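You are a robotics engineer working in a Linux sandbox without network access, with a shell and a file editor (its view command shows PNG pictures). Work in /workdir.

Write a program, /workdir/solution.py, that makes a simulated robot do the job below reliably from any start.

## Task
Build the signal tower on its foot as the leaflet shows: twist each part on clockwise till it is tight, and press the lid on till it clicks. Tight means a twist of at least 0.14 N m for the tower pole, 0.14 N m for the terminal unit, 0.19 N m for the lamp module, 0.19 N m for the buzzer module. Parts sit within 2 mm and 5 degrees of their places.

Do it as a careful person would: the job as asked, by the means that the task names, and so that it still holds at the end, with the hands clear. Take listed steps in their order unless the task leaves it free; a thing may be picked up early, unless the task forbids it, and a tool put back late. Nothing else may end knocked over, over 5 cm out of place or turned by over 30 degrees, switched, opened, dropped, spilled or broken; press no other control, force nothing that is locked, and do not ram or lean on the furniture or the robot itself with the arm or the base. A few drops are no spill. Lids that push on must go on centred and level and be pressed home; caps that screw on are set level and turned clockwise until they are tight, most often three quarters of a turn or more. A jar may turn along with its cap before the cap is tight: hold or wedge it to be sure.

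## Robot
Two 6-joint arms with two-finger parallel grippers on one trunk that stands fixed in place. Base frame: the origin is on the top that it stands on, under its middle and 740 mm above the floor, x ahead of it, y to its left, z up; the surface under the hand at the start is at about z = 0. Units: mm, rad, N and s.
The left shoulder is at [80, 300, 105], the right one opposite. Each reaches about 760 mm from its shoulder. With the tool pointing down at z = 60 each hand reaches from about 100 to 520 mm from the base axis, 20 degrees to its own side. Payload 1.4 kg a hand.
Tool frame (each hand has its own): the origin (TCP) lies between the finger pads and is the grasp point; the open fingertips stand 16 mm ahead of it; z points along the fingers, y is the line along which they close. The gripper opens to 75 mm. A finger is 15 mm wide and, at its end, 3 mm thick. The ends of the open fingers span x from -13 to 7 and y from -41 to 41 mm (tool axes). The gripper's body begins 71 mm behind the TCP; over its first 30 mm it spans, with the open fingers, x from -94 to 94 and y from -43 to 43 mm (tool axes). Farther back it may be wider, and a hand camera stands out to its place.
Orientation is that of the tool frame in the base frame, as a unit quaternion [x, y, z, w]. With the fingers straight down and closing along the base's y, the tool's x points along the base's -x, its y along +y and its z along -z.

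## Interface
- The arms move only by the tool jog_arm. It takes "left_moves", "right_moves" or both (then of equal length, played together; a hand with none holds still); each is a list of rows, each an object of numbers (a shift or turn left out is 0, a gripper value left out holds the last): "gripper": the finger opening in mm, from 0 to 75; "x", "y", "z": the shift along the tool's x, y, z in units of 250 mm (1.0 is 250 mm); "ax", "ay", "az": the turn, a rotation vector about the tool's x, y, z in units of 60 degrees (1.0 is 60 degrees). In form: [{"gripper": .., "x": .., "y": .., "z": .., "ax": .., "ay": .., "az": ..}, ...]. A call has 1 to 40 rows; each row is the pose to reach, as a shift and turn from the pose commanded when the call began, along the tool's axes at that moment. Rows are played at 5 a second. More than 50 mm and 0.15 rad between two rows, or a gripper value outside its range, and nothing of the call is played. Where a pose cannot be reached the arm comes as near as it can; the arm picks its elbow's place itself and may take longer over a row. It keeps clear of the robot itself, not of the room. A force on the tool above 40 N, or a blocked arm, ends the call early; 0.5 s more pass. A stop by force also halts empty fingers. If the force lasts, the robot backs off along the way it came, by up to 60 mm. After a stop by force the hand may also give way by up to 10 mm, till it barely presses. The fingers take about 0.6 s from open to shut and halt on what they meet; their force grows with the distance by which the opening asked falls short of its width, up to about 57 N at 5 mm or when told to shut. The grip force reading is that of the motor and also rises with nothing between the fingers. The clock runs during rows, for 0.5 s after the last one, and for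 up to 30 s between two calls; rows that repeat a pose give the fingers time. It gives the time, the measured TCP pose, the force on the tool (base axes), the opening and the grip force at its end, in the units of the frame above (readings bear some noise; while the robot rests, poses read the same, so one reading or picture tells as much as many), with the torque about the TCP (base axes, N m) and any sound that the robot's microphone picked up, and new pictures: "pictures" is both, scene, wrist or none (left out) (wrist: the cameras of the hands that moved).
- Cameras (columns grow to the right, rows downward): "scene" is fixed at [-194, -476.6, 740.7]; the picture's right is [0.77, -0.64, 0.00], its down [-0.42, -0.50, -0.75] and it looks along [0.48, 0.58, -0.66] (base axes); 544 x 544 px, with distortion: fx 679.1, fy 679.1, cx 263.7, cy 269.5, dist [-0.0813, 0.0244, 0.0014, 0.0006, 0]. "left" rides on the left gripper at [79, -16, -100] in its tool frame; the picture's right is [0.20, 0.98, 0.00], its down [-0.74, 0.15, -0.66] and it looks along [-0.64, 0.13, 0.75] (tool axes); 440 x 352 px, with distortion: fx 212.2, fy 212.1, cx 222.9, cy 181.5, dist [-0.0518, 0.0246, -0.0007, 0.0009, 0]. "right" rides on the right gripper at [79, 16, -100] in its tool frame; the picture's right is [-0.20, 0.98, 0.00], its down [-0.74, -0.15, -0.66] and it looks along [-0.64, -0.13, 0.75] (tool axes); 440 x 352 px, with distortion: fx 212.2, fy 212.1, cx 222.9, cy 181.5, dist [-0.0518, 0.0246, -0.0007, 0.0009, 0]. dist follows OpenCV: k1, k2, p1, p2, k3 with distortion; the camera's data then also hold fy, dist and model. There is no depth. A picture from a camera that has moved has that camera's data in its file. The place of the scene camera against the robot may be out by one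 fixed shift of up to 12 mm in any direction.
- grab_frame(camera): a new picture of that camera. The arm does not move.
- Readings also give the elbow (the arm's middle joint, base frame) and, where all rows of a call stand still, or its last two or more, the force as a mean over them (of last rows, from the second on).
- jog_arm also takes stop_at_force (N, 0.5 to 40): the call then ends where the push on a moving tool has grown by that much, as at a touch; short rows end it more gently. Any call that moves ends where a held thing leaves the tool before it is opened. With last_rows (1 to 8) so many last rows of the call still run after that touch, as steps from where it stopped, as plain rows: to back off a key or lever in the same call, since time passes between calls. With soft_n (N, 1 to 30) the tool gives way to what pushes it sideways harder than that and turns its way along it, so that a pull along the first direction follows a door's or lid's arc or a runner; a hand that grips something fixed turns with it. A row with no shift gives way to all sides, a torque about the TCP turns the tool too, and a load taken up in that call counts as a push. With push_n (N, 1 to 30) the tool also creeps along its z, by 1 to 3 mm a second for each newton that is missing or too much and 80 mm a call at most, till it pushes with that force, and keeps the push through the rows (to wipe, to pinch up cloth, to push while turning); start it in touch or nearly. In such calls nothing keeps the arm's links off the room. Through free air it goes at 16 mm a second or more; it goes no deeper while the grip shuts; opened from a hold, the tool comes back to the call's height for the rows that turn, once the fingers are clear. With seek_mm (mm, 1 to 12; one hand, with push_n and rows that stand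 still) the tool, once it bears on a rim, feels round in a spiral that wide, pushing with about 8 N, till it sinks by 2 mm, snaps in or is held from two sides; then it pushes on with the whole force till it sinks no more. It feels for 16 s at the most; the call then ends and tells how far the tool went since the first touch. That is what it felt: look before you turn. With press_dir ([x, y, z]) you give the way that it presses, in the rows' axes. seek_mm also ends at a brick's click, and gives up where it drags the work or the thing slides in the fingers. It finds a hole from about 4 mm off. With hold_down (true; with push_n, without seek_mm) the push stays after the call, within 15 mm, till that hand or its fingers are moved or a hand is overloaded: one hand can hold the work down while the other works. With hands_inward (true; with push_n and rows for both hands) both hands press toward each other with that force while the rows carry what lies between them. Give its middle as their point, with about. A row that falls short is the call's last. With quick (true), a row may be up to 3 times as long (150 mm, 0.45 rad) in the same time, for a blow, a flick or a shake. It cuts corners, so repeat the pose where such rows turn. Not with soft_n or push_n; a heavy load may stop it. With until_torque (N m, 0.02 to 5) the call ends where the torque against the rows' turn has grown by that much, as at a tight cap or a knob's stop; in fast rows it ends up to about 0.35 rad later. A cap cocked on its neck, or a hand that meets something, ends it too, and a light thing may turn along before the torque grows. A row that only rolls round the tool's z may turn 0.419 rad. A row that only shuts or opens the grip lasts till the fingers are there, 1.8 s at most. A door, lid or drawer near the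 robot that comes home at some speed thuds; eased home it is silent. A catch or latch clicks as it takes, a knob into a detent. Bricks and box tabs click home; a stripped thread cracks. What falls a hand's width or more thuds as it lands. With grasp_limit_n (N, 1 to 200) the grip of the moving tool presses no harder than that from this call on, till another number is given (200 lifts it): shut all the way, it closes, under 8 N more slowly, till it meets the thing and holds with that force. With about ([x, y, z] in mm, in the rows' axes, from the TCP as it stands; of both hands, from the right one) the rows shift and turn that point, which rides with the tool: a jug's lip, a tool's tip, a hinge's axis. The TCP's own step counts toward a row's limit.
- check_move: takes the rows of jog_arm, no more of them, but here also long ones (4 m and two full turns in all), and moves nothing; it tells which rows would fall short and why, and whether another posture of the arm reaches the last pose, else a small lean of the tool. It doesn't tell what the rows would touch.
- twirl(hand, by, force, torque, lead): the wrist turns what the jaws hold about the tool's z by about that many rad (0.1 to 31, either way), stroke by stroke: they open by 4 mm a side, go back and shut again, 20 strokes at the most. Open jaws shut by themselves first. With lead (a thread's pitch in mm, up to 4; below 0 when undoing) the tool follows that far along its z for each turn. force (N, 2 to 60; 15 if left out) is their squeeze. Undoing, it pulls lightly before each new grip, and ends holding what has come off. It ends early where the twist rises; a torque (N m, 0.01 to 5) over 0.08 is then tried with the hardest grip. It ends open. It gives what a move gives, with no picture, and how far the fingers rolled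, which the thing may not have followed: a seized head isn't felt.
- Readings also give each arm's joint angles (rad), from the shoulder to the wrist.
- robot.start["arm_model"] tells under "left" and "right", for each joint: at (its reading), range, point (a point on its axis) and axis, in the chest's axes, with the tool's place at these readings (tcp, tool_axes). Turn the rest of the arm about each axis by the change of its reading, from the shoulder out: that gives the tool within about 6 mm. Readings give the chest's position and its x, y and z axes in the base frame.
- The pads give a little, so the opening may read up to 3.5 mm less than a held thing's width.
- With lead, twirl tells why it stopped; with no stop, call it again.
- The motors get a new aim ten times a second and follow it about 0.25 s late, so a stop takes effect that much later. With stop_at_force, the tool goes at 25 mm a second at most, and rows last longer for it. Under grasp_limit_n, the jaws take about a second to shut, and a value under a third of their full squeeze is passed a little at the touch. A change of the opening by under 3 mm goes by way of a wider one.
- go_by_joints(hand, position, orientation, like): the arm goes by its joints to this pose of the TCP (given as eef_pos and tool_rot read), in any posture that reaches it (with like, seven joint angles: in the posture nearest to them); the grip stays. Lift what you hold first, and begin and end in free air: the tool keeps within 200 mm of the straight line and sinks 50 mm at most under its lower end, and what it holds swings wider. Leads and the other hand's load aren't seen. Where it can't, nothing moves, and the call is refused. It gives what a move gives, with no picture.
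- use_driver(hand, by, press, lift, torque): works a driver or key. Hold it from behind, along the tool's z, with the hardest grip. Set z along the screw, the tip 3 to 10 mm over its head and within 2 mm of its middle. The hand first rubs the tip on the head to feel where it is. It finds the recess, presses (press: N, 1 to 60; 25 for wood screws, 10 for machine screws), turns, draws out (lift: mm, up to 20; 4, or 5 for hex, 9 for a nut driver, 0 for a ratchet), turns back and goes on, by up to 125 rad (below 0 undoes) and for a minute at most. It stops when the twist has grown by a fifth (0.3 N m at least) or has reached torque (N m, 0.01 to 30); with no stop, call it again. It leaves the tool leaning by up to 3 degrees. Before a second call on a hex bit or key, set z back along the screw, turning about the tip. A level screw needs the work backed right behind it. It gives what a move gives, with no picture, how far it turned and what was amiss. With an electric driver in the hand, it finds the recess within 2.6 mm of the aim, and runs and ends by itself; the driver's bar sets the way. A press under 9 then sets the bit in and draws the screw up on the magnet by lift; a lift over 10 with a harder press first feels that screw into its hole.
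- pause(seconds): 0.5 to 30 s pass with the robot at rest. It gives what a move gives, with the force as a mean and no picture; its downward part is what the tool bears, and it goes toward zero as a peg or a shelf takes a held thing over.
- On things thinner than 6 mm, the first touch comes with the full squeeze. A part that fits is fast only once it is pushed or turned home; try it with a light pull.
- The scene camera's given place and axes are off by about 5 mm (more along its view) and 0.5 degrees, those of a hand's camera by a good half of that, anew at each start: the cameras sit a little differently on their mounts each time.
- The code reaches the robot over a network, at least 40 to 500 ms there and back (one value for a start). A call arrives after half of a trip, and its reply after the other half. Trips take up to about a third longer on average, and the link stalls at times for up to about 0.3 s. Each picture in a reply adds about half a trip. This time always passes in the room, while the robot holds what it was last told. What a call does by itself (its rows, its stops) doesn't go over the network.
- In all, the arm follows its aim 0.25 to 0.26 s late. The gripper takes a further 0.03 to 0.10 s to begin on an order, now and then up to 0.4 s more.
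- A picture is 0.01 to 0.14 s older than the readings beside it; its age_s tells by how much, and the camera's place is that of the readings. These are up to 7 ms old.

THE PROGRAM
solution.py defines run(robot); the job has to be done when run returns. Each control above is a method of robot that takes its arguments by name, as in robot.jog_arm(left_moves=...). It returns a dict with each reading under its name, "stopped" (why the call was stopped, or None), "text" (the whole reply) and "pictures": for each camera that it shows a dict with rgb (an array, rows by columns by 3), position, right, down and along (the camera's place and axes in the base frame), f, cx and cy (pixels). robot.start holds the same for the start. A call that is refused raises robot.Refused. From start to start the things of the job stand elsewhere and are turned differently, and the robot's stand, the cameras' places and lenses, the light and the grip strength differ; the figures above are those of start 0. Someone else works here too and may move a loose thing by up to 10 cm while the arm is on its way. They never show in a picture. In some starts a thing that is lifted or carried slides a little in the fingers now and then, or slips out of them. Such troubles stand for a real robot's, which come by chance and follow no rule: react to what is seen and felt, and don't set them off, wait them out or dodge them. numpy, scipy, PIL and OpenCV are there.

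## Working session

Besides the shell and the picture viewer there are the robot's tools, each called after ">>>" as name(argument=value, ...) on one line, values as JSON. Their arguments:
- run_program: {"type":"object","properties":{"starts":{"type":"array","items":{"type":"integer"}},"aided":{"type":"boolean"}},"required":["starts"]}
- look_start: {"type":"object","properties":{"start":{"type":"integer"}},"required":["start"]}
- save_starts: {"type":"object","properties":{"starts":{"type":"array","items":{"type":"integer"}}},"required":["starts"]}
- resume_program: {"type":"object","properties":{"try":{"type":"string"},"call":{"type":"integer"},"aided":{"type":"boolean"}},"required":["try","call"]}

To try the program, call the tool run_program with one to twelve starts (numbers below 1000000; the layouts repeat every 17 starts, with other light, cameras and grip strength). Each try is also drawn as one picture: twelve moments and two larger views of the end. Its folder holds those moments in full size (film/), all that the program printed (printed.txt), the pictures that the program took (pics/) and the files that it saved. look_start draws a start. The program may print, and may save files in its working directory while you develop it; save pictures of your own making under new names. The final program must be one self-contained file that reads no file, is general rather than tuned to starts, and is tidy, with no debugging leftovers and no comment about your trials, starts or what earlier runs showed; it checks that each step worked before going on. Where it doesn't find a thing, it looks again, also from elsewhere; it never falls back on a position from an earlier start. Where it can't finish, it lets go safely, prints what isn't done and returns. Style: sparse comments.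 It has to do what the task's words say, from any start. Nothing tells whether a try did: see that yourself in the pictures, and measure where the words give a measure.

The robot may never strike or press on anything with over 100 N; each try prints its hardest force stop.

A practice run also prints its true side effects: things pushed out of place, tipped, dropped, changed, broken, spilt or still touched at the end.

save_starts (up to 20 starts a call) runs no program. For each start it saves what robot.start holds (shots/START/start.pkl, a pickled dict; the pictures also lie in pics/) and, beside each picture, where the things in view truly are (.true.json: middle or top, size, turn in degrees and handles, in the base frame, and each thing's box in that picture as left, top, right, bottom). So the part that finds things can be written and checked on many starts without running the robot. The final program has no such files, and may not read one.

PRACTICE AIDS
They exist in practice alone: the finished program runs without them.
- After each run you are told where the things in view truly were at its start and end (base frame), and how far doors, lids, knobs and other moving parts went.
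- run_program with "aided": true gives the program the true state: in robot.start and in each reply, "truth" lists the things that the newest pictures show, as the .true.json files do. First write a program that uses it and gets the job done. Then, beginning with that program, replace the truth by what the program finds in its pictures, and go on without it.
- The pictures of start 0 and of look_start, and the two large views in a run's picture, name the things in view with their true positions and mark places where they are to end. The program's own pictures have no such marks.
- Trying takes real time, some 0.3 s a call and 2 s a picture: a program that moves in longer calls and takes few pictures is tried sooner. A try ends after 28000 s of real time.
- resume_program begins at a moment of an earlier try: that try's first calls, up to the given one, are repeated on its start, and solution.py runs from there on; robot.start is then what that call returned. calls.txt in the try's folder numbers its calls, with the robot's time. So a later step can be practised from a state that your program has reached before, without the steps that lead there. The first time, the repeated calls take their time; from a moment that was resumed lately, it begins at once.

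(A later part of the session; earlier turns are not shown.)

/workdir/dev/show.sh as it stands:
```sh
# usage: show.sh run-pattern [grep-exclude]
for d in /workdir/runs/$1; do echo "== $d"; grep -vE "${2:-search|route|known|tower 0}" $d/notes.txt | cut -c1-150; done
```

```bash
cd /workdir; bash dev/show.sh 027_start0 "search|route|known|tower 0|pole" | sed 's/ \+/ /g' | tail -n +12
```

```text
[102] stroke True T 0.09 F [-0.2, -0.1, 1.4] 19.85 23.5 | true [300.0, 120.0, 44.0] yaw 158.0 tilt 0
[104] step T 0.59 F [-1.0, -0.5, 3.6] 19.89 23.5 | true [300.0, 120.0, 44.0] yaw 158.0 tilt 0
[109] plan terminal unit 2.3 left [ 0. 0.08 -0.34] [ 2.2 1.41 -2.67] None
[111] locate terminal unit 0.72 [-1.2 -0.8 1.3]
[113] locate terminal unit 0.69 [ 0.1 -0.4 0.2]
[118] follow terminal unit [0.71 0.65] [ 2.7 -1. -3.2] [-0.1 -0. 0.2] [ 0.6 -0.1 -0. ] 48.7
[121] follow terminal unit [0.79 0.73] [ 0.2 1. -1.2] [ 0.4 -0.1 0.1] [-0.3 0.3 0. ] 48.7
[121] follow terminal unit [0.79 0.73] [ 0.1 -0. -0.3] [-0.1 -0. 0.2] [-0.1 0.1 -0. ] 48.7
[121] offset [-0.4 1.5 42.2] [-0.3 0.1] | true [300.0, 122.0, 127.0] yaw 110.0 tilt 1
[123] follow terminal unit [0.81 0.75] [ 0.1 -0. -0.3] [-0. 0. -0.1] [-0.1 0.1 0. ] 48.7
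[123] follow terminal unit [0.81 0.75] [ 0.3 1. -1.3] [ 0.2 0.2 -0. ] [-0. 0. 0.] 48.7
[123] offset [ 0.7 1.4 24.1] [ 0.1 -0. ] | true [301.0, 122.0, 109.0] yaw 111.0 tilt 2
[126] follow terminal unit [0.82 0.76] [ 0.2 -0. -0.3] [ 0. 0. -0.] [ 0. -0. 0.] 48.7
[126] offset [ 1. 1. 17.] [-0.1 0. ] | true [301.0, 122.0, 101.0] yaw 111.0 tilt 1
[128] follow terminal unit [0.82 0.76] [ 0.2 -0. -0.3] [ 0. 0. -0.1] [-0.1 0.1 -0. ] 48.7
[128] offset [-0. 0.1 15.7] [-0.1 0.1] | true [300.0, 121.0, 100.0] yaw 111.0 tilt 1
[130] follow terminal unit [0.83 0.77] [ 0.2 -0.1 0.7] [-0.1 0.2 -0.3] [-0. 0.6 -0. ] 48.7
[130] offset [ 0.3 -1.2 5.3] [-0.3 1. ] | true [300.0, 120.0, 90.0] yaw 110.0 tilt 0
[133] stroke False T 0.08 F [2.3, -3.9, 5.7] 4.05 49.0 | true [300.0, 120.0, 89.0] yaw -121.0 tilt 0
[140] stroke False T 0.06 F [1.1, -2.2, 4.9] 8.1 49.0 | true [300.0, 120.0, 88.0] yaw 7.0 tilt 0
[148] stroke False T 0.07 F [2.1, -2.3, 4.6] 12.15 49.1 | true [300.0, 120.0, 87.0] yaw 135.0 tilt 0
[155] stroke False T 0.07 F [1.3, -2.5, 4.6] 16.2 49.1 | true [300.0, 120.0, 86.0] yaw -96.0 tilt 0
[161] stroke False T 0.06 F [1.9, -2.5, 4.4] 18.35 49.1 | true [300.0, 120.0, 86.0] yaw 141.0 tilt 0
[163] stroke True T 0.11 F [0.1, -0.2, -0.6] 19.3 48.8 | true [300.0, 120.0, 85.0] yaw 111.0 tilt 0
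[165] step T 0.24 F [-4.2, 4.4, -0.4] 19.34 48.8 | true [300.0, 120.0, 85.0] yaw 111.0 tilt 0
[166] step T 0.51 F [-2.2, 2.2, 0.0] 19.37 48.8 | true [300.0, 120.0, 85.0] yaw 110.0 tilt 0
[169] on tower terminal unit 0.81 [0. 0.5 0.5] | true [300.0, 120.0, 85.0] yaw 111.0 tilt 0
[171] on tower terminal unit 0.8 [-0.2 0.1 1.2] | true [300.0, 120.0, 85.0] yaw 111.0 tilt 0
[171] plan green lamp 1.3 left [ 0.7 0.43 -0.94] [ 0.91 0.39 -1.66] None
[173] locate green lamp 0.7 [ 0.2 1.7 -1.6]
[175] locate green lamp 0.73 [-0.1 -1.3 0.1]
[185] follow green lamp [0.57 0.63] [ 1.6 -2.2 1.5] [ 1.2 -1.3 1.9] [ 0.4 0.3 -0. ] 48.5
[188] follow green lamp [0.76 0.71] [ 2.4 0.9 -1. ] [-0.2 0.1 -0.1] [ 0.3 -0.4 0. ] 48.5
[188] follow green lamp [0.75 0.71] [ 2.3 1. -1.1] [ 0.2 -0. -0.5] [-0.1 -0.3 0. ] 48.5
[188] offset [ 2.2 -2.8 41.3] [-0.4 -0. ] | true [301.0, 116.0, 162.0] yaw 68.0 tilt 0
[190] follow green lamp [0.74 0.68] [ 0.7 0.4 -0.2] [ 0.2 0.2 -0. ] [-0. -0.1 -0. ] 48.5
[190] follow green lamp [0.74 0.7 ] [ 0.7 0.4 -0.2] [-0.1 -0. 0.2] [ 0. -0.1 -0. ] 48.5
[190] offset [-1.2 -0.1 20. ] [ 0.5 -0.4] | true [297.0, 119.0, 141.0] yaw 68.0 tilt 1
[193] follow green lamp [0.74 0.68] [-0.3 0. -0.2] [-0.2 -0.2 0.1] [-0.1 -0. -0. ] 48.5
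[193] offset [-1.5 -0.9 10.1] [-0.1 -0.2] | true [297.0, 118.0, 132.0] yaw 68.0 tilt 0
[199] follow green lamp [0.74 0.69] [ 0.5 0.3 -0.2] [-0.1 -0. 0. ] [ 0.1 -0. 0. ] 48.5
[199] offset [ 1.2 -0.1 13. ] [-0. 0.] | true [299.0, 119.0, 134.0] yaw 68.0 tilt 0
[202] follow green lamp [0.74 0.68] [-0.4 -0. -0.2] [ 0. -0. 0.] [-0.1 -0. -0. ] 48.5
[202] offset [-0.5 -0. 11.6] [-0.1 0.1] | true [299.0, 120.0, 133.0] yaw 69.0 tilt 0
[204] follow green lamp [0.75 0.69] [ 0.5 0.4 -0.2] [ 0.1 0. -0. ] [-0.1 0.1 -0. ] 48.5
[204] offset [1.4 0.9 1.9] [-0.4 0.1] | true [300.0, 120.0, 124.0] yaw 69.0 tilt 0
[206] stroke False T 0.11 F [-3.0, 1.0, 1.0] 1.15 48.6 | true [300.0, 120.0, 122.0] yaw 3.0 tilt 0
[207] stroke False T 1.2 F [-5.4, -4.1, 0.2] 1.95 49.0 | true [300.0, 120.0, 122.0] yaw -22.0 tilt 0
[208] step T 1.16 F [-6.3, -5.1, -3.1] 1.99 48.8 | true [300.0, 120.0, 122.0] yaw -22.0 tilt 0
[211] on tower green lamp 0.69 [ 0.1 -1.5 1. ] | true [300.0, 120.0, 122.0] yaw -21.0 tilt 0
>>> green lamp: the tower is not to be seen
[225] stroke True T -0.03 F [0.2, 0.6, 0.3] 0.0 49.1 | true [300.0, 120.0, 122.0] yaw -21.0 tilt 0
[227] step T 0.27 F [4.3, -2.4, 4.3] 0.04 49.1 | true [300.0, 120.0, 122.0] yaw -22.0 tilt 0
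[228] step T 0.48 F [3.1, -2.1, 8.2] 0.07 49.1 | true [300.0, 120.0, 122.0] yaw -22.0 tilt 0
[229] step T 0.69 F [1.2, -0.6, 7.5] 0.1 49.1 | true [300.0, 120.0, 122.0] yaw -22.0 tilt 0
[232] on tower green lamp 0.71 [0. 0. 0.3] | true [300.0, 120.0, 122.0] yaw -21.0 tilt 0
[234] on tower green lamp 0.63 [0.2 0.2 0.3] | true [300.0, 120.0, 122.0] yaw -21.0 tilt 0
[234] plan amber lamp 1.3 left [ 0.7 0.43 -0.04] [ 0.91 0.36 -1.69] None
[236] locate amber lamp 0.72 [1.9 2.4 1.4]
[238] locate amber lamp 0.7 [ 0.5 -0.6 0.1]
[243] follow amber lamp [0.72 0.66] [ 2. -0.1 -0.3] [0.7 0.1 0. ] [0.2 0.1 0. ] 48.4
[246] follow amber lamp [0.76 0.69] [-0.2 -0.1 -0.3] [-0.2 0.1 0.1] [-0.6 -0.1 0. ] 48.4
[246] follow amber lamp [0.75 0.69] [ 0.8 0.3 -0.3] [0. 0. 0.] [-0.2 -0.1 0. ] 48.4
[246] offset [-1.2 -3.1 40.6] [-0.2 0.1] | true [298.0, 117.0, 197.0] yaw -81.0 tilt 0
[248] follow amber lamp [0.76 0.71] [-0.7 -0.3 -0.3] [ 0.1 0.1 -0.1] [ 0.1 0. -0. ] 48.4
[248] follow amber lamp [0.76 0.71] [-0.7 -0.3 0.7] [-0.2 -0. 0.3] [ 0. -0. -0.] 48.4
[248] offset [-2.6 -1.5 18.7] [ 0.6 -0.2] | true [297.0, 118.0, 176.0] yaw -80.0 tilt 1
[251] follow amber lamp [0.75 0.7 ] [ 0. -0. -0.2] [ 0. -0.1 -0. ] [ 0.1 0.1 -0. ] 48.4
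[251] offset [-0.7 -1.3 9.8] [0.1 0.2] | true [299.0, 118.0, 167.0] yaw -80.0 tilt 0
[259] follow amber lamp [0.76 0.7 ] [ 0.3 0.1 -0.3] [ 0.1 0.1 -0.1] [ 0.1 0.1 -0. ] 48.4
[259] offset [-0.8 1.8 10.9] [ 0.5 -0.2] | true [299.0, 121.0, 168.0] yaw -80.0 tilt 1
[265] follow amber lamp [0.75 0.7 ] [ 0.2 0. -0.2] [-0. -0. 0.] [0. 0. 0.] 48.4
[265] offset [ 1.7 1.5 11.9] [-0.1 -0.1] | true [301.0, 121.0, 169.0] yaw -80.0 tilt 0
[267] follow amber lamp [0.77 0.71] [ 1. 0.3 -0.3] [ 0. 0. -0.] [-0.1 -0. -0. ] 48.4
[267] offset [0.4 0.2 2.9] [-0.3 -0. ] | true [300.0, 120.0, 160.0] yaw -80.0 tilt 0
[269] stroke False T 0.1 F [-3.1, 1.7, 1.0] 1.15 48.6 | true [300.0, 120.0, 158.0] yaw -145.0 tilt 0
[270] stroke True T 0.41 F [-0.5, -1.2, 1.4] 1.6 48.6 | true [300.0, 120.0, 158.0] yaw -170.0 tilt 0
[272] step T 0.94 F [-4.8, -2.0, 1.2] 1.64 48.6 | true [300.0, 120.0, 158.0] yaw -170.0 tilt 0
[275] on tower amber lamp 0.71 [ 0.1 -0.4 0.7] | true [300.0, 120.0, 158.0] yaw -170.0 tilt 0
[277] on tower amber lamp 0.63 [ 0. -0.2 0.6] | true [300.0, 120.0, 158.0] yaw -170.0 tilt 0
[277] plan red lamp 1.4 left [ 0.84 0.26 -1.24] [ 1.11 0.39 -1.65] None
[279] locate red lamp 0.68 [-1. -2.4 -0.4]
[281] locate red lamp 0.77 [ 0.7 -0.3 -0.1]
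[286] follow red lamp [0.69 0.64] [-0.1 0. 0.5] [0.2 0. 0.5] [-0.2 0.1 -0. ] 48.5
[289] follow red lamp [0.8 0.73] [-1.5 -0.6 0.5] [0.4 0.5 0. ] [-0.2 -0.1 0. ] 48.5
[289] follow red lamp [0.8 0.74] [ 1. 0.4 -0.4] [ 0. 0. -0.] [-0.2 -0.1 0. ] 48.5
[289] offset [-0.7 -0.9 40.6] [ 0.3 -0.2] | true [299.0, 118.0, 233.0] yaw 132.0 tilt 1
[291] follow red lamp [0.79 0.72] [-1.4 -0.6 0.6] [ 0.1 -0.1 0.1] [-0.1 -0.1 -0. ] 48.5
[291] follow red lamp [0.79 0.72] [-1.3 -0.6 0.6] [-0.1 -0.1 0. ] [-0.1 -0. 0. ] 48.5
[291] offset [ 0.5 -0.7 19.4] [ 0.4 -0.5] | true [299.0, 118.0, 213.0] yaw 133.0 tilt 1
[296] follow red lamp [0.79 0.73] [-1.6 -0.7 0.5] [ 0. -0.1 -0.1] [ 0.2 -0. -0. ] 48.5
[296] offset [ 0. -0.6 10.6] [ 0.2 -0.1] | true [298.0, 118.0, 204.0] yaw 132.0 tilt 1
[298] follow red lamp [0.79 0.73] [ 0.1 0. -0.4] [ 0.2 0.2 -0.1] [-0. 0.1 0. ] 48.5
[298] offset [1.4 1.1 2.6] [-0.6 -0.1] | true [300.0, 120.0, 196.0] yaw 132.0 tilt 0
[300] stroke False T 0.12 F [-4.4, 1.3, 0.3] 1.15 48.7 | true [300.0, 120.0, 195.0] yaw 67.0 tilt 0
[301] stroke True T 0.31 F [-0.3, 0.3, 0.9] 1.6 48.7 | true [301.0, 120.0, 194.0] yaw 42.0 tilt 0
[303] step T 0.79 F [-4.8, -3.2, -1.2] 1.64 48.7 | true [300.0, 120.0, 194.0] yaw 42.0 tilt 0
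[306] on tower red lamp 0.76 [ 0. -1.1 0.6] | true [300.0, 120.0, 194.0] yaw 42.0 tilt 0
[308] on tower red lamp 0.7 [-0. -0.9 -0. ] | true [300.0, 120.0, 194.0] yaw 42.0 tilt 0
[308] plan buzzer 2.3 right [0.84 0.6 1.46] [1.67 1.66 0.46] None
[312] locate buzzer 0.45 [-2.6 -0.1 -0.5]
[314] locate buzzer 0.43 [ 1. -2.9 -0.2]
[324] follow buzzer [0.29 0.21] [1. 8.8 5.7] [0.3 0.3 0.4] [ 0.1 0.3 -0. ] 48.7
[327] follow buzzer [0.43 0.35] [-0.4 4.4 -1.4] [-1.1 0.2 -0. ] [ 0.1 -0.3 0. ] 48.7
[327] follow buzzer [0.43 0.35] [-0.4 4.4 -1.3] [-0.2 -0.1 0.3] [ 0.1 -0.1 -0. ] 48.7
[327] offset [ 1.6 0.6 44.2] [ 0. -0.1] | true [302.0, 122.0, 274.0] yaw -125.0 tilt 0
[330] follow buzzer [0.47 0.39] [-0.4 3.5 -1.3] [ 0. -0.3 0.2] [-0. -0.2 -0. ] 48.7
[330] follow buzzer [0.47 0.28] [-1. 11.5 -4.9] [-0. -0.2 -0.1] [-0. -0.2 -0. ] 48.7
[330] offset [ 1.9 0.5 21.1] [-0. -0.4] | true [302.0, 122.0, 251.0] yaw -125.0 tilt 0
[338] follow buzzer [0.46 0.37] [-0.4 4.4 -1.4] [-0. 0. -0.] [-0.1 -0.1 0. ] 48.7
[338] offset [ 1.3 0.5 10.1] [-0. 0.1] | true [301.0, 123.0, 240.0] yaw -125.0 tilt 1
[346] follow buzzer [0.48 0.26] [-1.1 11.3 -4.9] [-0. -0. 0.] [ 0.1 -0.1 0. ] 48.7
[346] offset [-1.8 -1.3 8.9] [0.5 0.5] | true [298.0, 121.0, 239.0] yaw -125.0 tilt 1
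[354] follow buzzer [0.5 0.4] [-0.4 4.4 -1.4] [0. 0. 0.] [-0. -0. 0.] 48.7
[354] offset [-0.3 1. 10.9] [0.1 0. ] | true [300.0, 123.0, 241.0] yaw -125.0 tilt 1
[356] follow buzzer [0.45 0.29] [-1.6 17.6 -5.8] [ 0. 0.1 -0.1] [-0.1 -0.1 0. ] 48.7
[356] offset [ 0. -1.3 2. ] [-0.1 0.1] | true [300.0, 121.0, 232.0] yaw -125.0 tilt 0
[358] stroke False T 0.12 F [-2.3, -6.5, -4.5] 1.15 48.8 | true [300.0, 120.0, 231.0] yaw 170.0 tilt 0
[368] stroke False T 0.8 F [-0.4, -7.4, -0.8] 2.3 48.6 | true [300.0, 120.0, 230.0] yaw 145.0 tilt 0
[369] step T 0.61 F [1.1, -4.6, 0.4] 2.34 48.5 | true [299.0, 120.0, 230.0] yaw 145.0 tilt 0
[372] on tower buzzer 0.52 [-1.1 -0.4 0. ] | true [300.0, 120.0, 230.0] yaw 145.0 tilt 0
>>> buzzer: the tower is not to be seen
>>> buzzer: the arm fell short
[392] stroke True T -0.27 F [-0.5, 3.0, -0.1] 0.05 49.0 | true [301.0, 120.0, 230.0] yaw 146.0 tilt 0
[394] step T 0.54 F [-0.3, -3.4, 3.5] 0.09 48.8 | true [300.0, 120.0, 230.0] yaw 145.0 tilt 0
[397] on tower buzzer 0.54 [-1.1 -1.4 2. ] | true [300.0, 120.0, 230.0] yaw 145.0 tilt 0
[399] on tower buzzer 0.68 [-0.5 -0.1 0. ] | true [300.0, 120.0, 230.0] yaw 145.0 tilt 0
[399] plan lid 1.0 left [ 0.84 0.69 -1.14] [ 0.31 -0.63 -0.63] None
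[401] locate lid 0.68 [ 1.7 -1.8 1.2]
[403] locate lid 0.73 [-0.9 -0. 0.4]
[407] follow lid [0.71 0.65] [-0.8 1.7 0.3] [ 0.2 0. -0.1] [-0.1 0.4 -0. ] 48.1
[410] follow lid [0.85 0.79] [ 0.1 -0.1 0.3] [-0.1 0. 0.2] [-0.4 -0.3 -0. ] 48.1
[410] follow lid [0.85 0.77] [ 3.2 -2.2 -0.7] [ 0. -0. -0.] [-0.2 0. -0. ] 48.1
[410] offset [ 0.3 -1.2 41.8] [-0.5 0. ] | true [300.0, 119.0, 295.0] yaw -164.0 tilt 0
[412] follow lid [0.88 0.83] [0.2 0. 0.3] [ 0.3 -0.2 -0. ] [-0.2 0. -0. ] 48.1
[412] follow lid [0.88 0.83] [0.2 0. 0.3] [ 0.1 -0.1 0.1] [-0.1 0. 0. ] 48.1
[412] offset [-1.1 -0.1 22. ] [-0. -0.1] | true [299.0, 120.0, 275.0] yaw -164.0 tilt 1
[415] follow lid [0.79 0.73] [-0.6 0.6 0.3] [-0.2 0.1 0.1] [-0. -0.1 -0. ] 48.1
[415] offset [-1.3 0.4 10.9] [-0.1 -0.1] | true [299.0, 120.0, 264.0] yaw -164.0 tilt 1
[421] follow lid [0.79 0.73] [0.2 0. 0.3] [-0.2 0.1 0.1] [-0.1 0.1 -0. ] 48.1
[421] offset [ 0.2 0.8 11.3] [-0.1 0. ] | true [301.0, 120.0, 264.0] yaw -163.0 tilt 1
[423] follow lid [0.79 0.71] [-1.2 1. 0.3] [ 0.1 -0.1 0.1] [-0.1 0.1 -0. ] 48.1
[423] offset [-0. 0. 1.9] [-0.7 0.5] | true [301.0, 120.0, 255.0] yaw -164.0 tilt 1
[424] press 6 snap [-1.4, 1.1, 5.7] | true [301.0, 120.0, 254.0] yaw -164.0 tilt 1
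[427] on tower lid 0.69 [-0.7 0.5 0.3] | true [300.0, 120.0, 254.0] yaw -164.0 tilt 0
>>> lid: the tower is not to be seen
[443] on tower lid 0.83 [-0.9 0.6 0.9] | true [300.0, 120.0, 254.0] yaw -164.0 tilt 0
[445] on tower lid 0.81 [-0.3 0.1 0.8] | true [300.0, 120.0, 254.0] yaw -164.0 tilt 0
>>> Done: 7
```

```bash
cd /workdir && cat dev/src/1_arm.py
```

```text
"""Builds the signal tower: finds the parts with the hand cameras, sets each on, and twists or presses it home."""
from collections import namedtuple

import cv2
import numpy as np
from scipy import ndimage
from scipy.spatial.distance import cdist
from scipy.spatial.transform import Rotation

UP = np.array([0., 0., 1.])


class Mishap(Exception):
    """A step did not work out."""


def rot(axis, angle):
    angle = np.asarray(angle, float)
    i, j = (axis + 1) % 3, (axis + 2) % 3
    R = np.zeros(angle.shape + (3, 3))
    R[..., axis, axis] = 1
    R[..., i, i] = R[..., j, j] = np.cos(angle)
    R[..., j, i], R[..., i, j] = np.sin(angle), -np.sin(angle)
    return R


def turn(vector):
    return Rotation.from_rotvec(vector).as_matrix()


def log_turn(R):
    return Rotation.from_matrix(R).as_rotvec()


def norm(v):
    return np.linalg.norm(v, axis=-1)


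def unit(v):
    return v / (norm(v)[..., None] + 1e-12)


def wrap(angle):
    return (angle + np.pi) % (2 * np.pi) - np.pi


def ramp(x, zero, one):
    return np.clip((x - zero) / (one - zero), 0, 1)


def frame_about(axis):
    """Axes, as rows, whose z is the given direction and whose y is near the old y."""
    y = unit(np.cross(axis, np.cross([1e-4, 1, 0], axis)))
    return np.array([np.cross(y, axis), y, axis])


# ---- The arms ----

# Links of the stretched-up arm, ending at shoulder, elbow, wrist pitch, wrist centre and TCP.
LINKS = np.array([[20, 0, 105], [0, 0, 264], [-60, 0, 245], [0, 0, 74], [44, 0, 166.3]])
JOINT_AXES = (2, 1, 1, 1, 0, 2)
LOWER = np.array([-2.55, -1.53, .46, -1.53, -1.53, -2.05])
UPPER = np.array([2.55, 2.05, 3.05, 1.53, 1.53, 2.05])
SAG = np.array([0, .24, .2, .3, 1., 0]) * 1e-4
# A moving joint trails its command by DROOP plus or minus FRICTION.
FRICTION = np.array([7.5, 14.5, 16, 14, 13, 11.5]) * 1e-3
DROOP = np.array([0, -1.5, -3.3, -.7, 0, 0]) * 1e-3
# Balls (x, y, z, radius) that cover the hand, in tool axes.
FINGER_BALLS = np.array([[-3, 1.5, 9, 9], [-8, 4, -8, 13], [-14, 7, -32, 19], [-12, 10, -55, 17], [-45, 10, -48, 19],
                         [-75, 10, -58, 16], [-97, 10, -62, 11]])
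BODY_BALLS = np.array([[-20, 22, -80, 28], [-20, -22, -80, 28], [-68, 22, -80, 28], [-68, -22, -80, 28], [-44, 0, -110, 32],
                       [-44, 0, -160, 34], [20, 8, -118, 8], [52, 12, -115, 8], [88, 17, -110, 18]])
FULL_GRIP = 200


def forward(q):
    """Joint frames and link ends, seen from the arm's base."""
    frames = [rot(2, q[..., 0])]
    for i in range(1, 6):
        frames.append(frames[-1] @ rot(JOINT_AXES[i], q[..., i]))
    return frames, np.cumsum([frames[i] @ link for i, link in zip((0, 1, 2, 3, 5), LINKS)], 0)


def inverse(p, R):
    wrist = p - R @ LINKS[4]
    swing = np.arctan2(wrist[..., 1], wrist[..., 0])
    M = rot(2, -swing) @ R
    pitch = np.arctan2(M[..., 0, 2], M[..., 2, 2]) % (2 * np.pi)
    out = norm(wrist[..., :2]) - LINKS[0, 0] - LINKS[3, 2] * np.sin(pitch)
    up = wrist[..., 2] - LINKS[0, 2] - LINKS[3, 2] * np.cos(pitch)
    a, b = norm(LINKS[1:3])
    bend = np.arccos(np.clip((out ** 2 + up ** 2 - a * a - b * b) / (2 * a * b), -1, 1))
    shoulder = np.arctan2(out, up) - np.arctan2(b * np.sin(bend), a + b * np.cos(bend))
    elbow = bend - np.arctan2(LINKS[2, 0], LINKS[2, 2])
    return np.stack([swing, shoulder, elbow, pitch - shoulder - elbow,
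                     -np.arcsin(np.clip(M[..., 1, 2], -1, 1)), np.arctan2(M[..., 1, 0], M[..., 1, 1])], -1)


def sag(q):
    frames, ends = forward(q)
    weight = ends[4] - frames[5] @ [45, 0, 90]
    return SAG * np.stack([(np.cross(UP, weight - ends[np.clip(i - 1, 0, 3)]) * frames[i][..., k]).sum(-1)
                           for i, k in enumerate(JOINT_AXES)], -1)


def subdivide(path, pace):
    """Splits a path of joint angles into rows of at most pace times 45 mm and 0.14 rad."""
    rows = [path[0]]
    for a, b in zip(path, path[1:]):
        frames, ends = forward(np.linspace(a, b, 9))
        turns = log_turn(frames[5][:-1].transpose(0, 2, 1) @ frames[5][1:])
        size = 8 * max(norm(np.diff(ends[4], axis=0)).max() / 45, norm(turns).max() / .14, abs(b - a).max() / 2)
        rows.extend(np.linspace(a, b, int(size / pace) + 2)[1:])
    return np.array(rows)


class Arm:
    def __init__(self, robot, side):
        self.robot, self.side = robot, side
        self.base = np.r_[np.add(robot.start['arm_model'][side]['point'][0], robot.start['chest position'])[:2], 0]
        self.inward = -np.sign(self.base[1])
        self.error = np.zeros(18)
        self.aim = self.held = self.table_colour = None
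        self.heard = ''
        self.read(robot.start)
        frames, ends = forward(self.q)
        data = robot.start['pictures'][side]
        self.mount = ((data['position'] - self.base - ends[4]) @ frames[5],
                      turn(log_turn(frames[5].T @ np.array([data['right'], data['down'], data['along']]).T)))

    def read(self, reply):
        self.reply = reply
        self.q = inverse(reply[self.side + '_eef_pos'] - self.base, Rotation.from_quat(reply[self.side + '_tool_rot']).as_matrix())
        self.gap = reply[self.side + '_finger_gap']
        self.torque = reply[self.side + '_torque'][2]
        self.heard += str(reply.get('heard', ''))

    def tool(self, q, error=None):
        """Where the tool truly is at these joint readings."""
        e = self.error if error is None else error
        frames, ends = forward(q + sag(q) + e[..., :6])
        lean = turn(e[..., 6:9])
        return (lean @ ends[4][..., None])[..., 0] + self.base + e[..., 9:12], lean @ frames[5]

    def camera(self, q, error=None):
        e = self.error if error is None else error
        p, R = self.tool(q, e)
        return p + (R @ (self.mount[0] + e[..., 15:])[..., None])[..., 0], R @ turn(e[..., 12:15]) @ self.mount[1]

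    def joints(self, p, R):
        lean = turn(self.error[6:9])
        q = inverse((p - self.base - self.error[9:12]) @ lean, lean.T @ R) - self.error[:6]
        return q - sag(q)

    def posture(self, reach, swing, height, heading, tilt):
        """Joint angles for a TCP given around the base; swing and heading count toward the other arm."""
        p = self.base + rot(2, swing * self.inward)[..., 0] * np.asarray(reach)[..., None] + np.multiply.outer(height, UP)
        return self.joints(p, rot(2, heading * self.inward) @ rot(1, np.pi - tilt))

    def holding(self, grip, thing, spin, lift=0.):
        """Joint angles that bring a grip (a thing in tool axes) to this thing, spun about its axis and lifted."""
        R = frame_about(thing.axis).T @ rot(2, spin) @ frame_about(grip.axis)
        p = thing.origin + np.multiply.outer(lift, UP) - R @ grip.origin
        return self.joints(p, np.broadcast_to(R, p.shape + (3,)))

    def balls(self, q, gap, load=None):
        """Centres and radii of balls over the hand, its load and, as the last seven, the arm's links."""
        finger = FINGER_BALLS + [0, gap / 2, 0, 0]
        hand = np.r_[finger, finger * [1, -1, 1, 1], BODY_BALLS * [1, self.inward, 1, 1]]
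        if load:
            hand = np.r_[hand, [[*(load.origin + load.axis * load.height * k), load.radius + 2] for k in (-.1, .3, .7)]]
        p, R = self.tool(q)
        frames, ends = forward(q + self.error[:6])
        forearm = [ends[1] + frames[2] @ [-60, 0, z] for z in (50, 115, 180)]
        links = np.stack([ends[3] - 68 * frames[3][..., 0], ends[2], *forearm, ends[1], (ends[0] + 2 * ends[1]) / 3], -2)
        centres = np.concatenate([p[..., None, :] + hand[:, :3] @ np.swapaxes(R, -1, -2), links + self.base], -2)
        return centres, np.r_[hand[:, 3], 42, 45, 35, 35, 35, 45, 40]

    def play(self, path, fingers=None, **options):
        """Commands these joint angles in turn (None stands still); tells whether a stop on torque ended it."""
        if self.aim is None:
            frames, ends = forward(self.q)
            self.aim = self.q
            self.read(self.robot.go_by_joints(hand=self.side, position=(ends[4] + self.base).tolist(),
                                              orientation=Rotation.from_matrix(frames[5]).as_quat().tolist(),
                                              like=list(map(float, self.reply[self.side + '_joint angles']))))
        path = subdivide(np.array([self.aim, *(self.aim if q is None else q for q in path)]), 1)
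        for first in range(0, len(path) - 1, 40):
            frames, ends = forward(path[first:first + 41])
            R, p = frames[5], ends[4]
            steps = np.c_[(p[1:] - p[0]) @ R[0] / 250, log_turn(R[0].T @ R[1:]) / np.radians(60)]
            rows = [dict(zip(('x', 'y', 'z', 'ax', 'ay', 'az'), step)) for step in steps.tolist()]
            if fingers is not None:
                rows[0]['gripper'] = float(fingers)
            self.aim = None
            self.read(self.robot.jog_arm(**{self.side + '_moves': rows}, **options))
            stop = self.reply['stopped']
            if stop and 'torque grew' in stop:
                return True
            if stop or 'out of reach' in self.reply['text']:
                raise Mishap(stop or 'the arm fell short')
        self.aim = path[-1]
        return False

    def move(self, waypoints, pace=.7, **options):
        """Follows the waypoints, leading each joint by its friction."""
        path = subdivide(np.r_[[self.q], waypoints], pace)
        path = path[1:] + DROOP + .85 * FRICTION * np.clip(np.diff(path, axis=0) / .001, -1, 1)
        return self.play([*path, path[-1]], **options)

    def reach(self, q, tolerance=.7):
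        """Moves to a posture close by and creeps on until the readings agree with it."""
        self.move([q], .4)
        for _ in range(6):
            (p, R), (p_wanted, R_wanted) = self.tool(self.q), self.tool(q)
            if norm((p - p_wanted) * [1, 1, .5]) < tolerance and norm(log_turn(R @ R_wanted.T)[:2]) < .012 * tolerance:
                return
            error = q - self.q
            pulling = (self.aim - self.q - DROOP) * error > 0
            aim = np.where(pulling, self.aim + .8 * error, q + DROOP + .75 * FRICTION * np.sign(error))
            aim = np.clip(aim, q + DROOP - 2 * FRICTION, q + DROOP + 2 * FRICTION)
            self.play([np.where(abs(error) < .001, self.aim, aim)] * 2)

    def grip(self, width, force=FULL_GRIP):
        self.play([None] * 3, width, grasp_limit_n=force)

    def look(self):
        self.play([None], pictures='wrist')
        return Picture(self, self.reply['pictures'][self.side])
```

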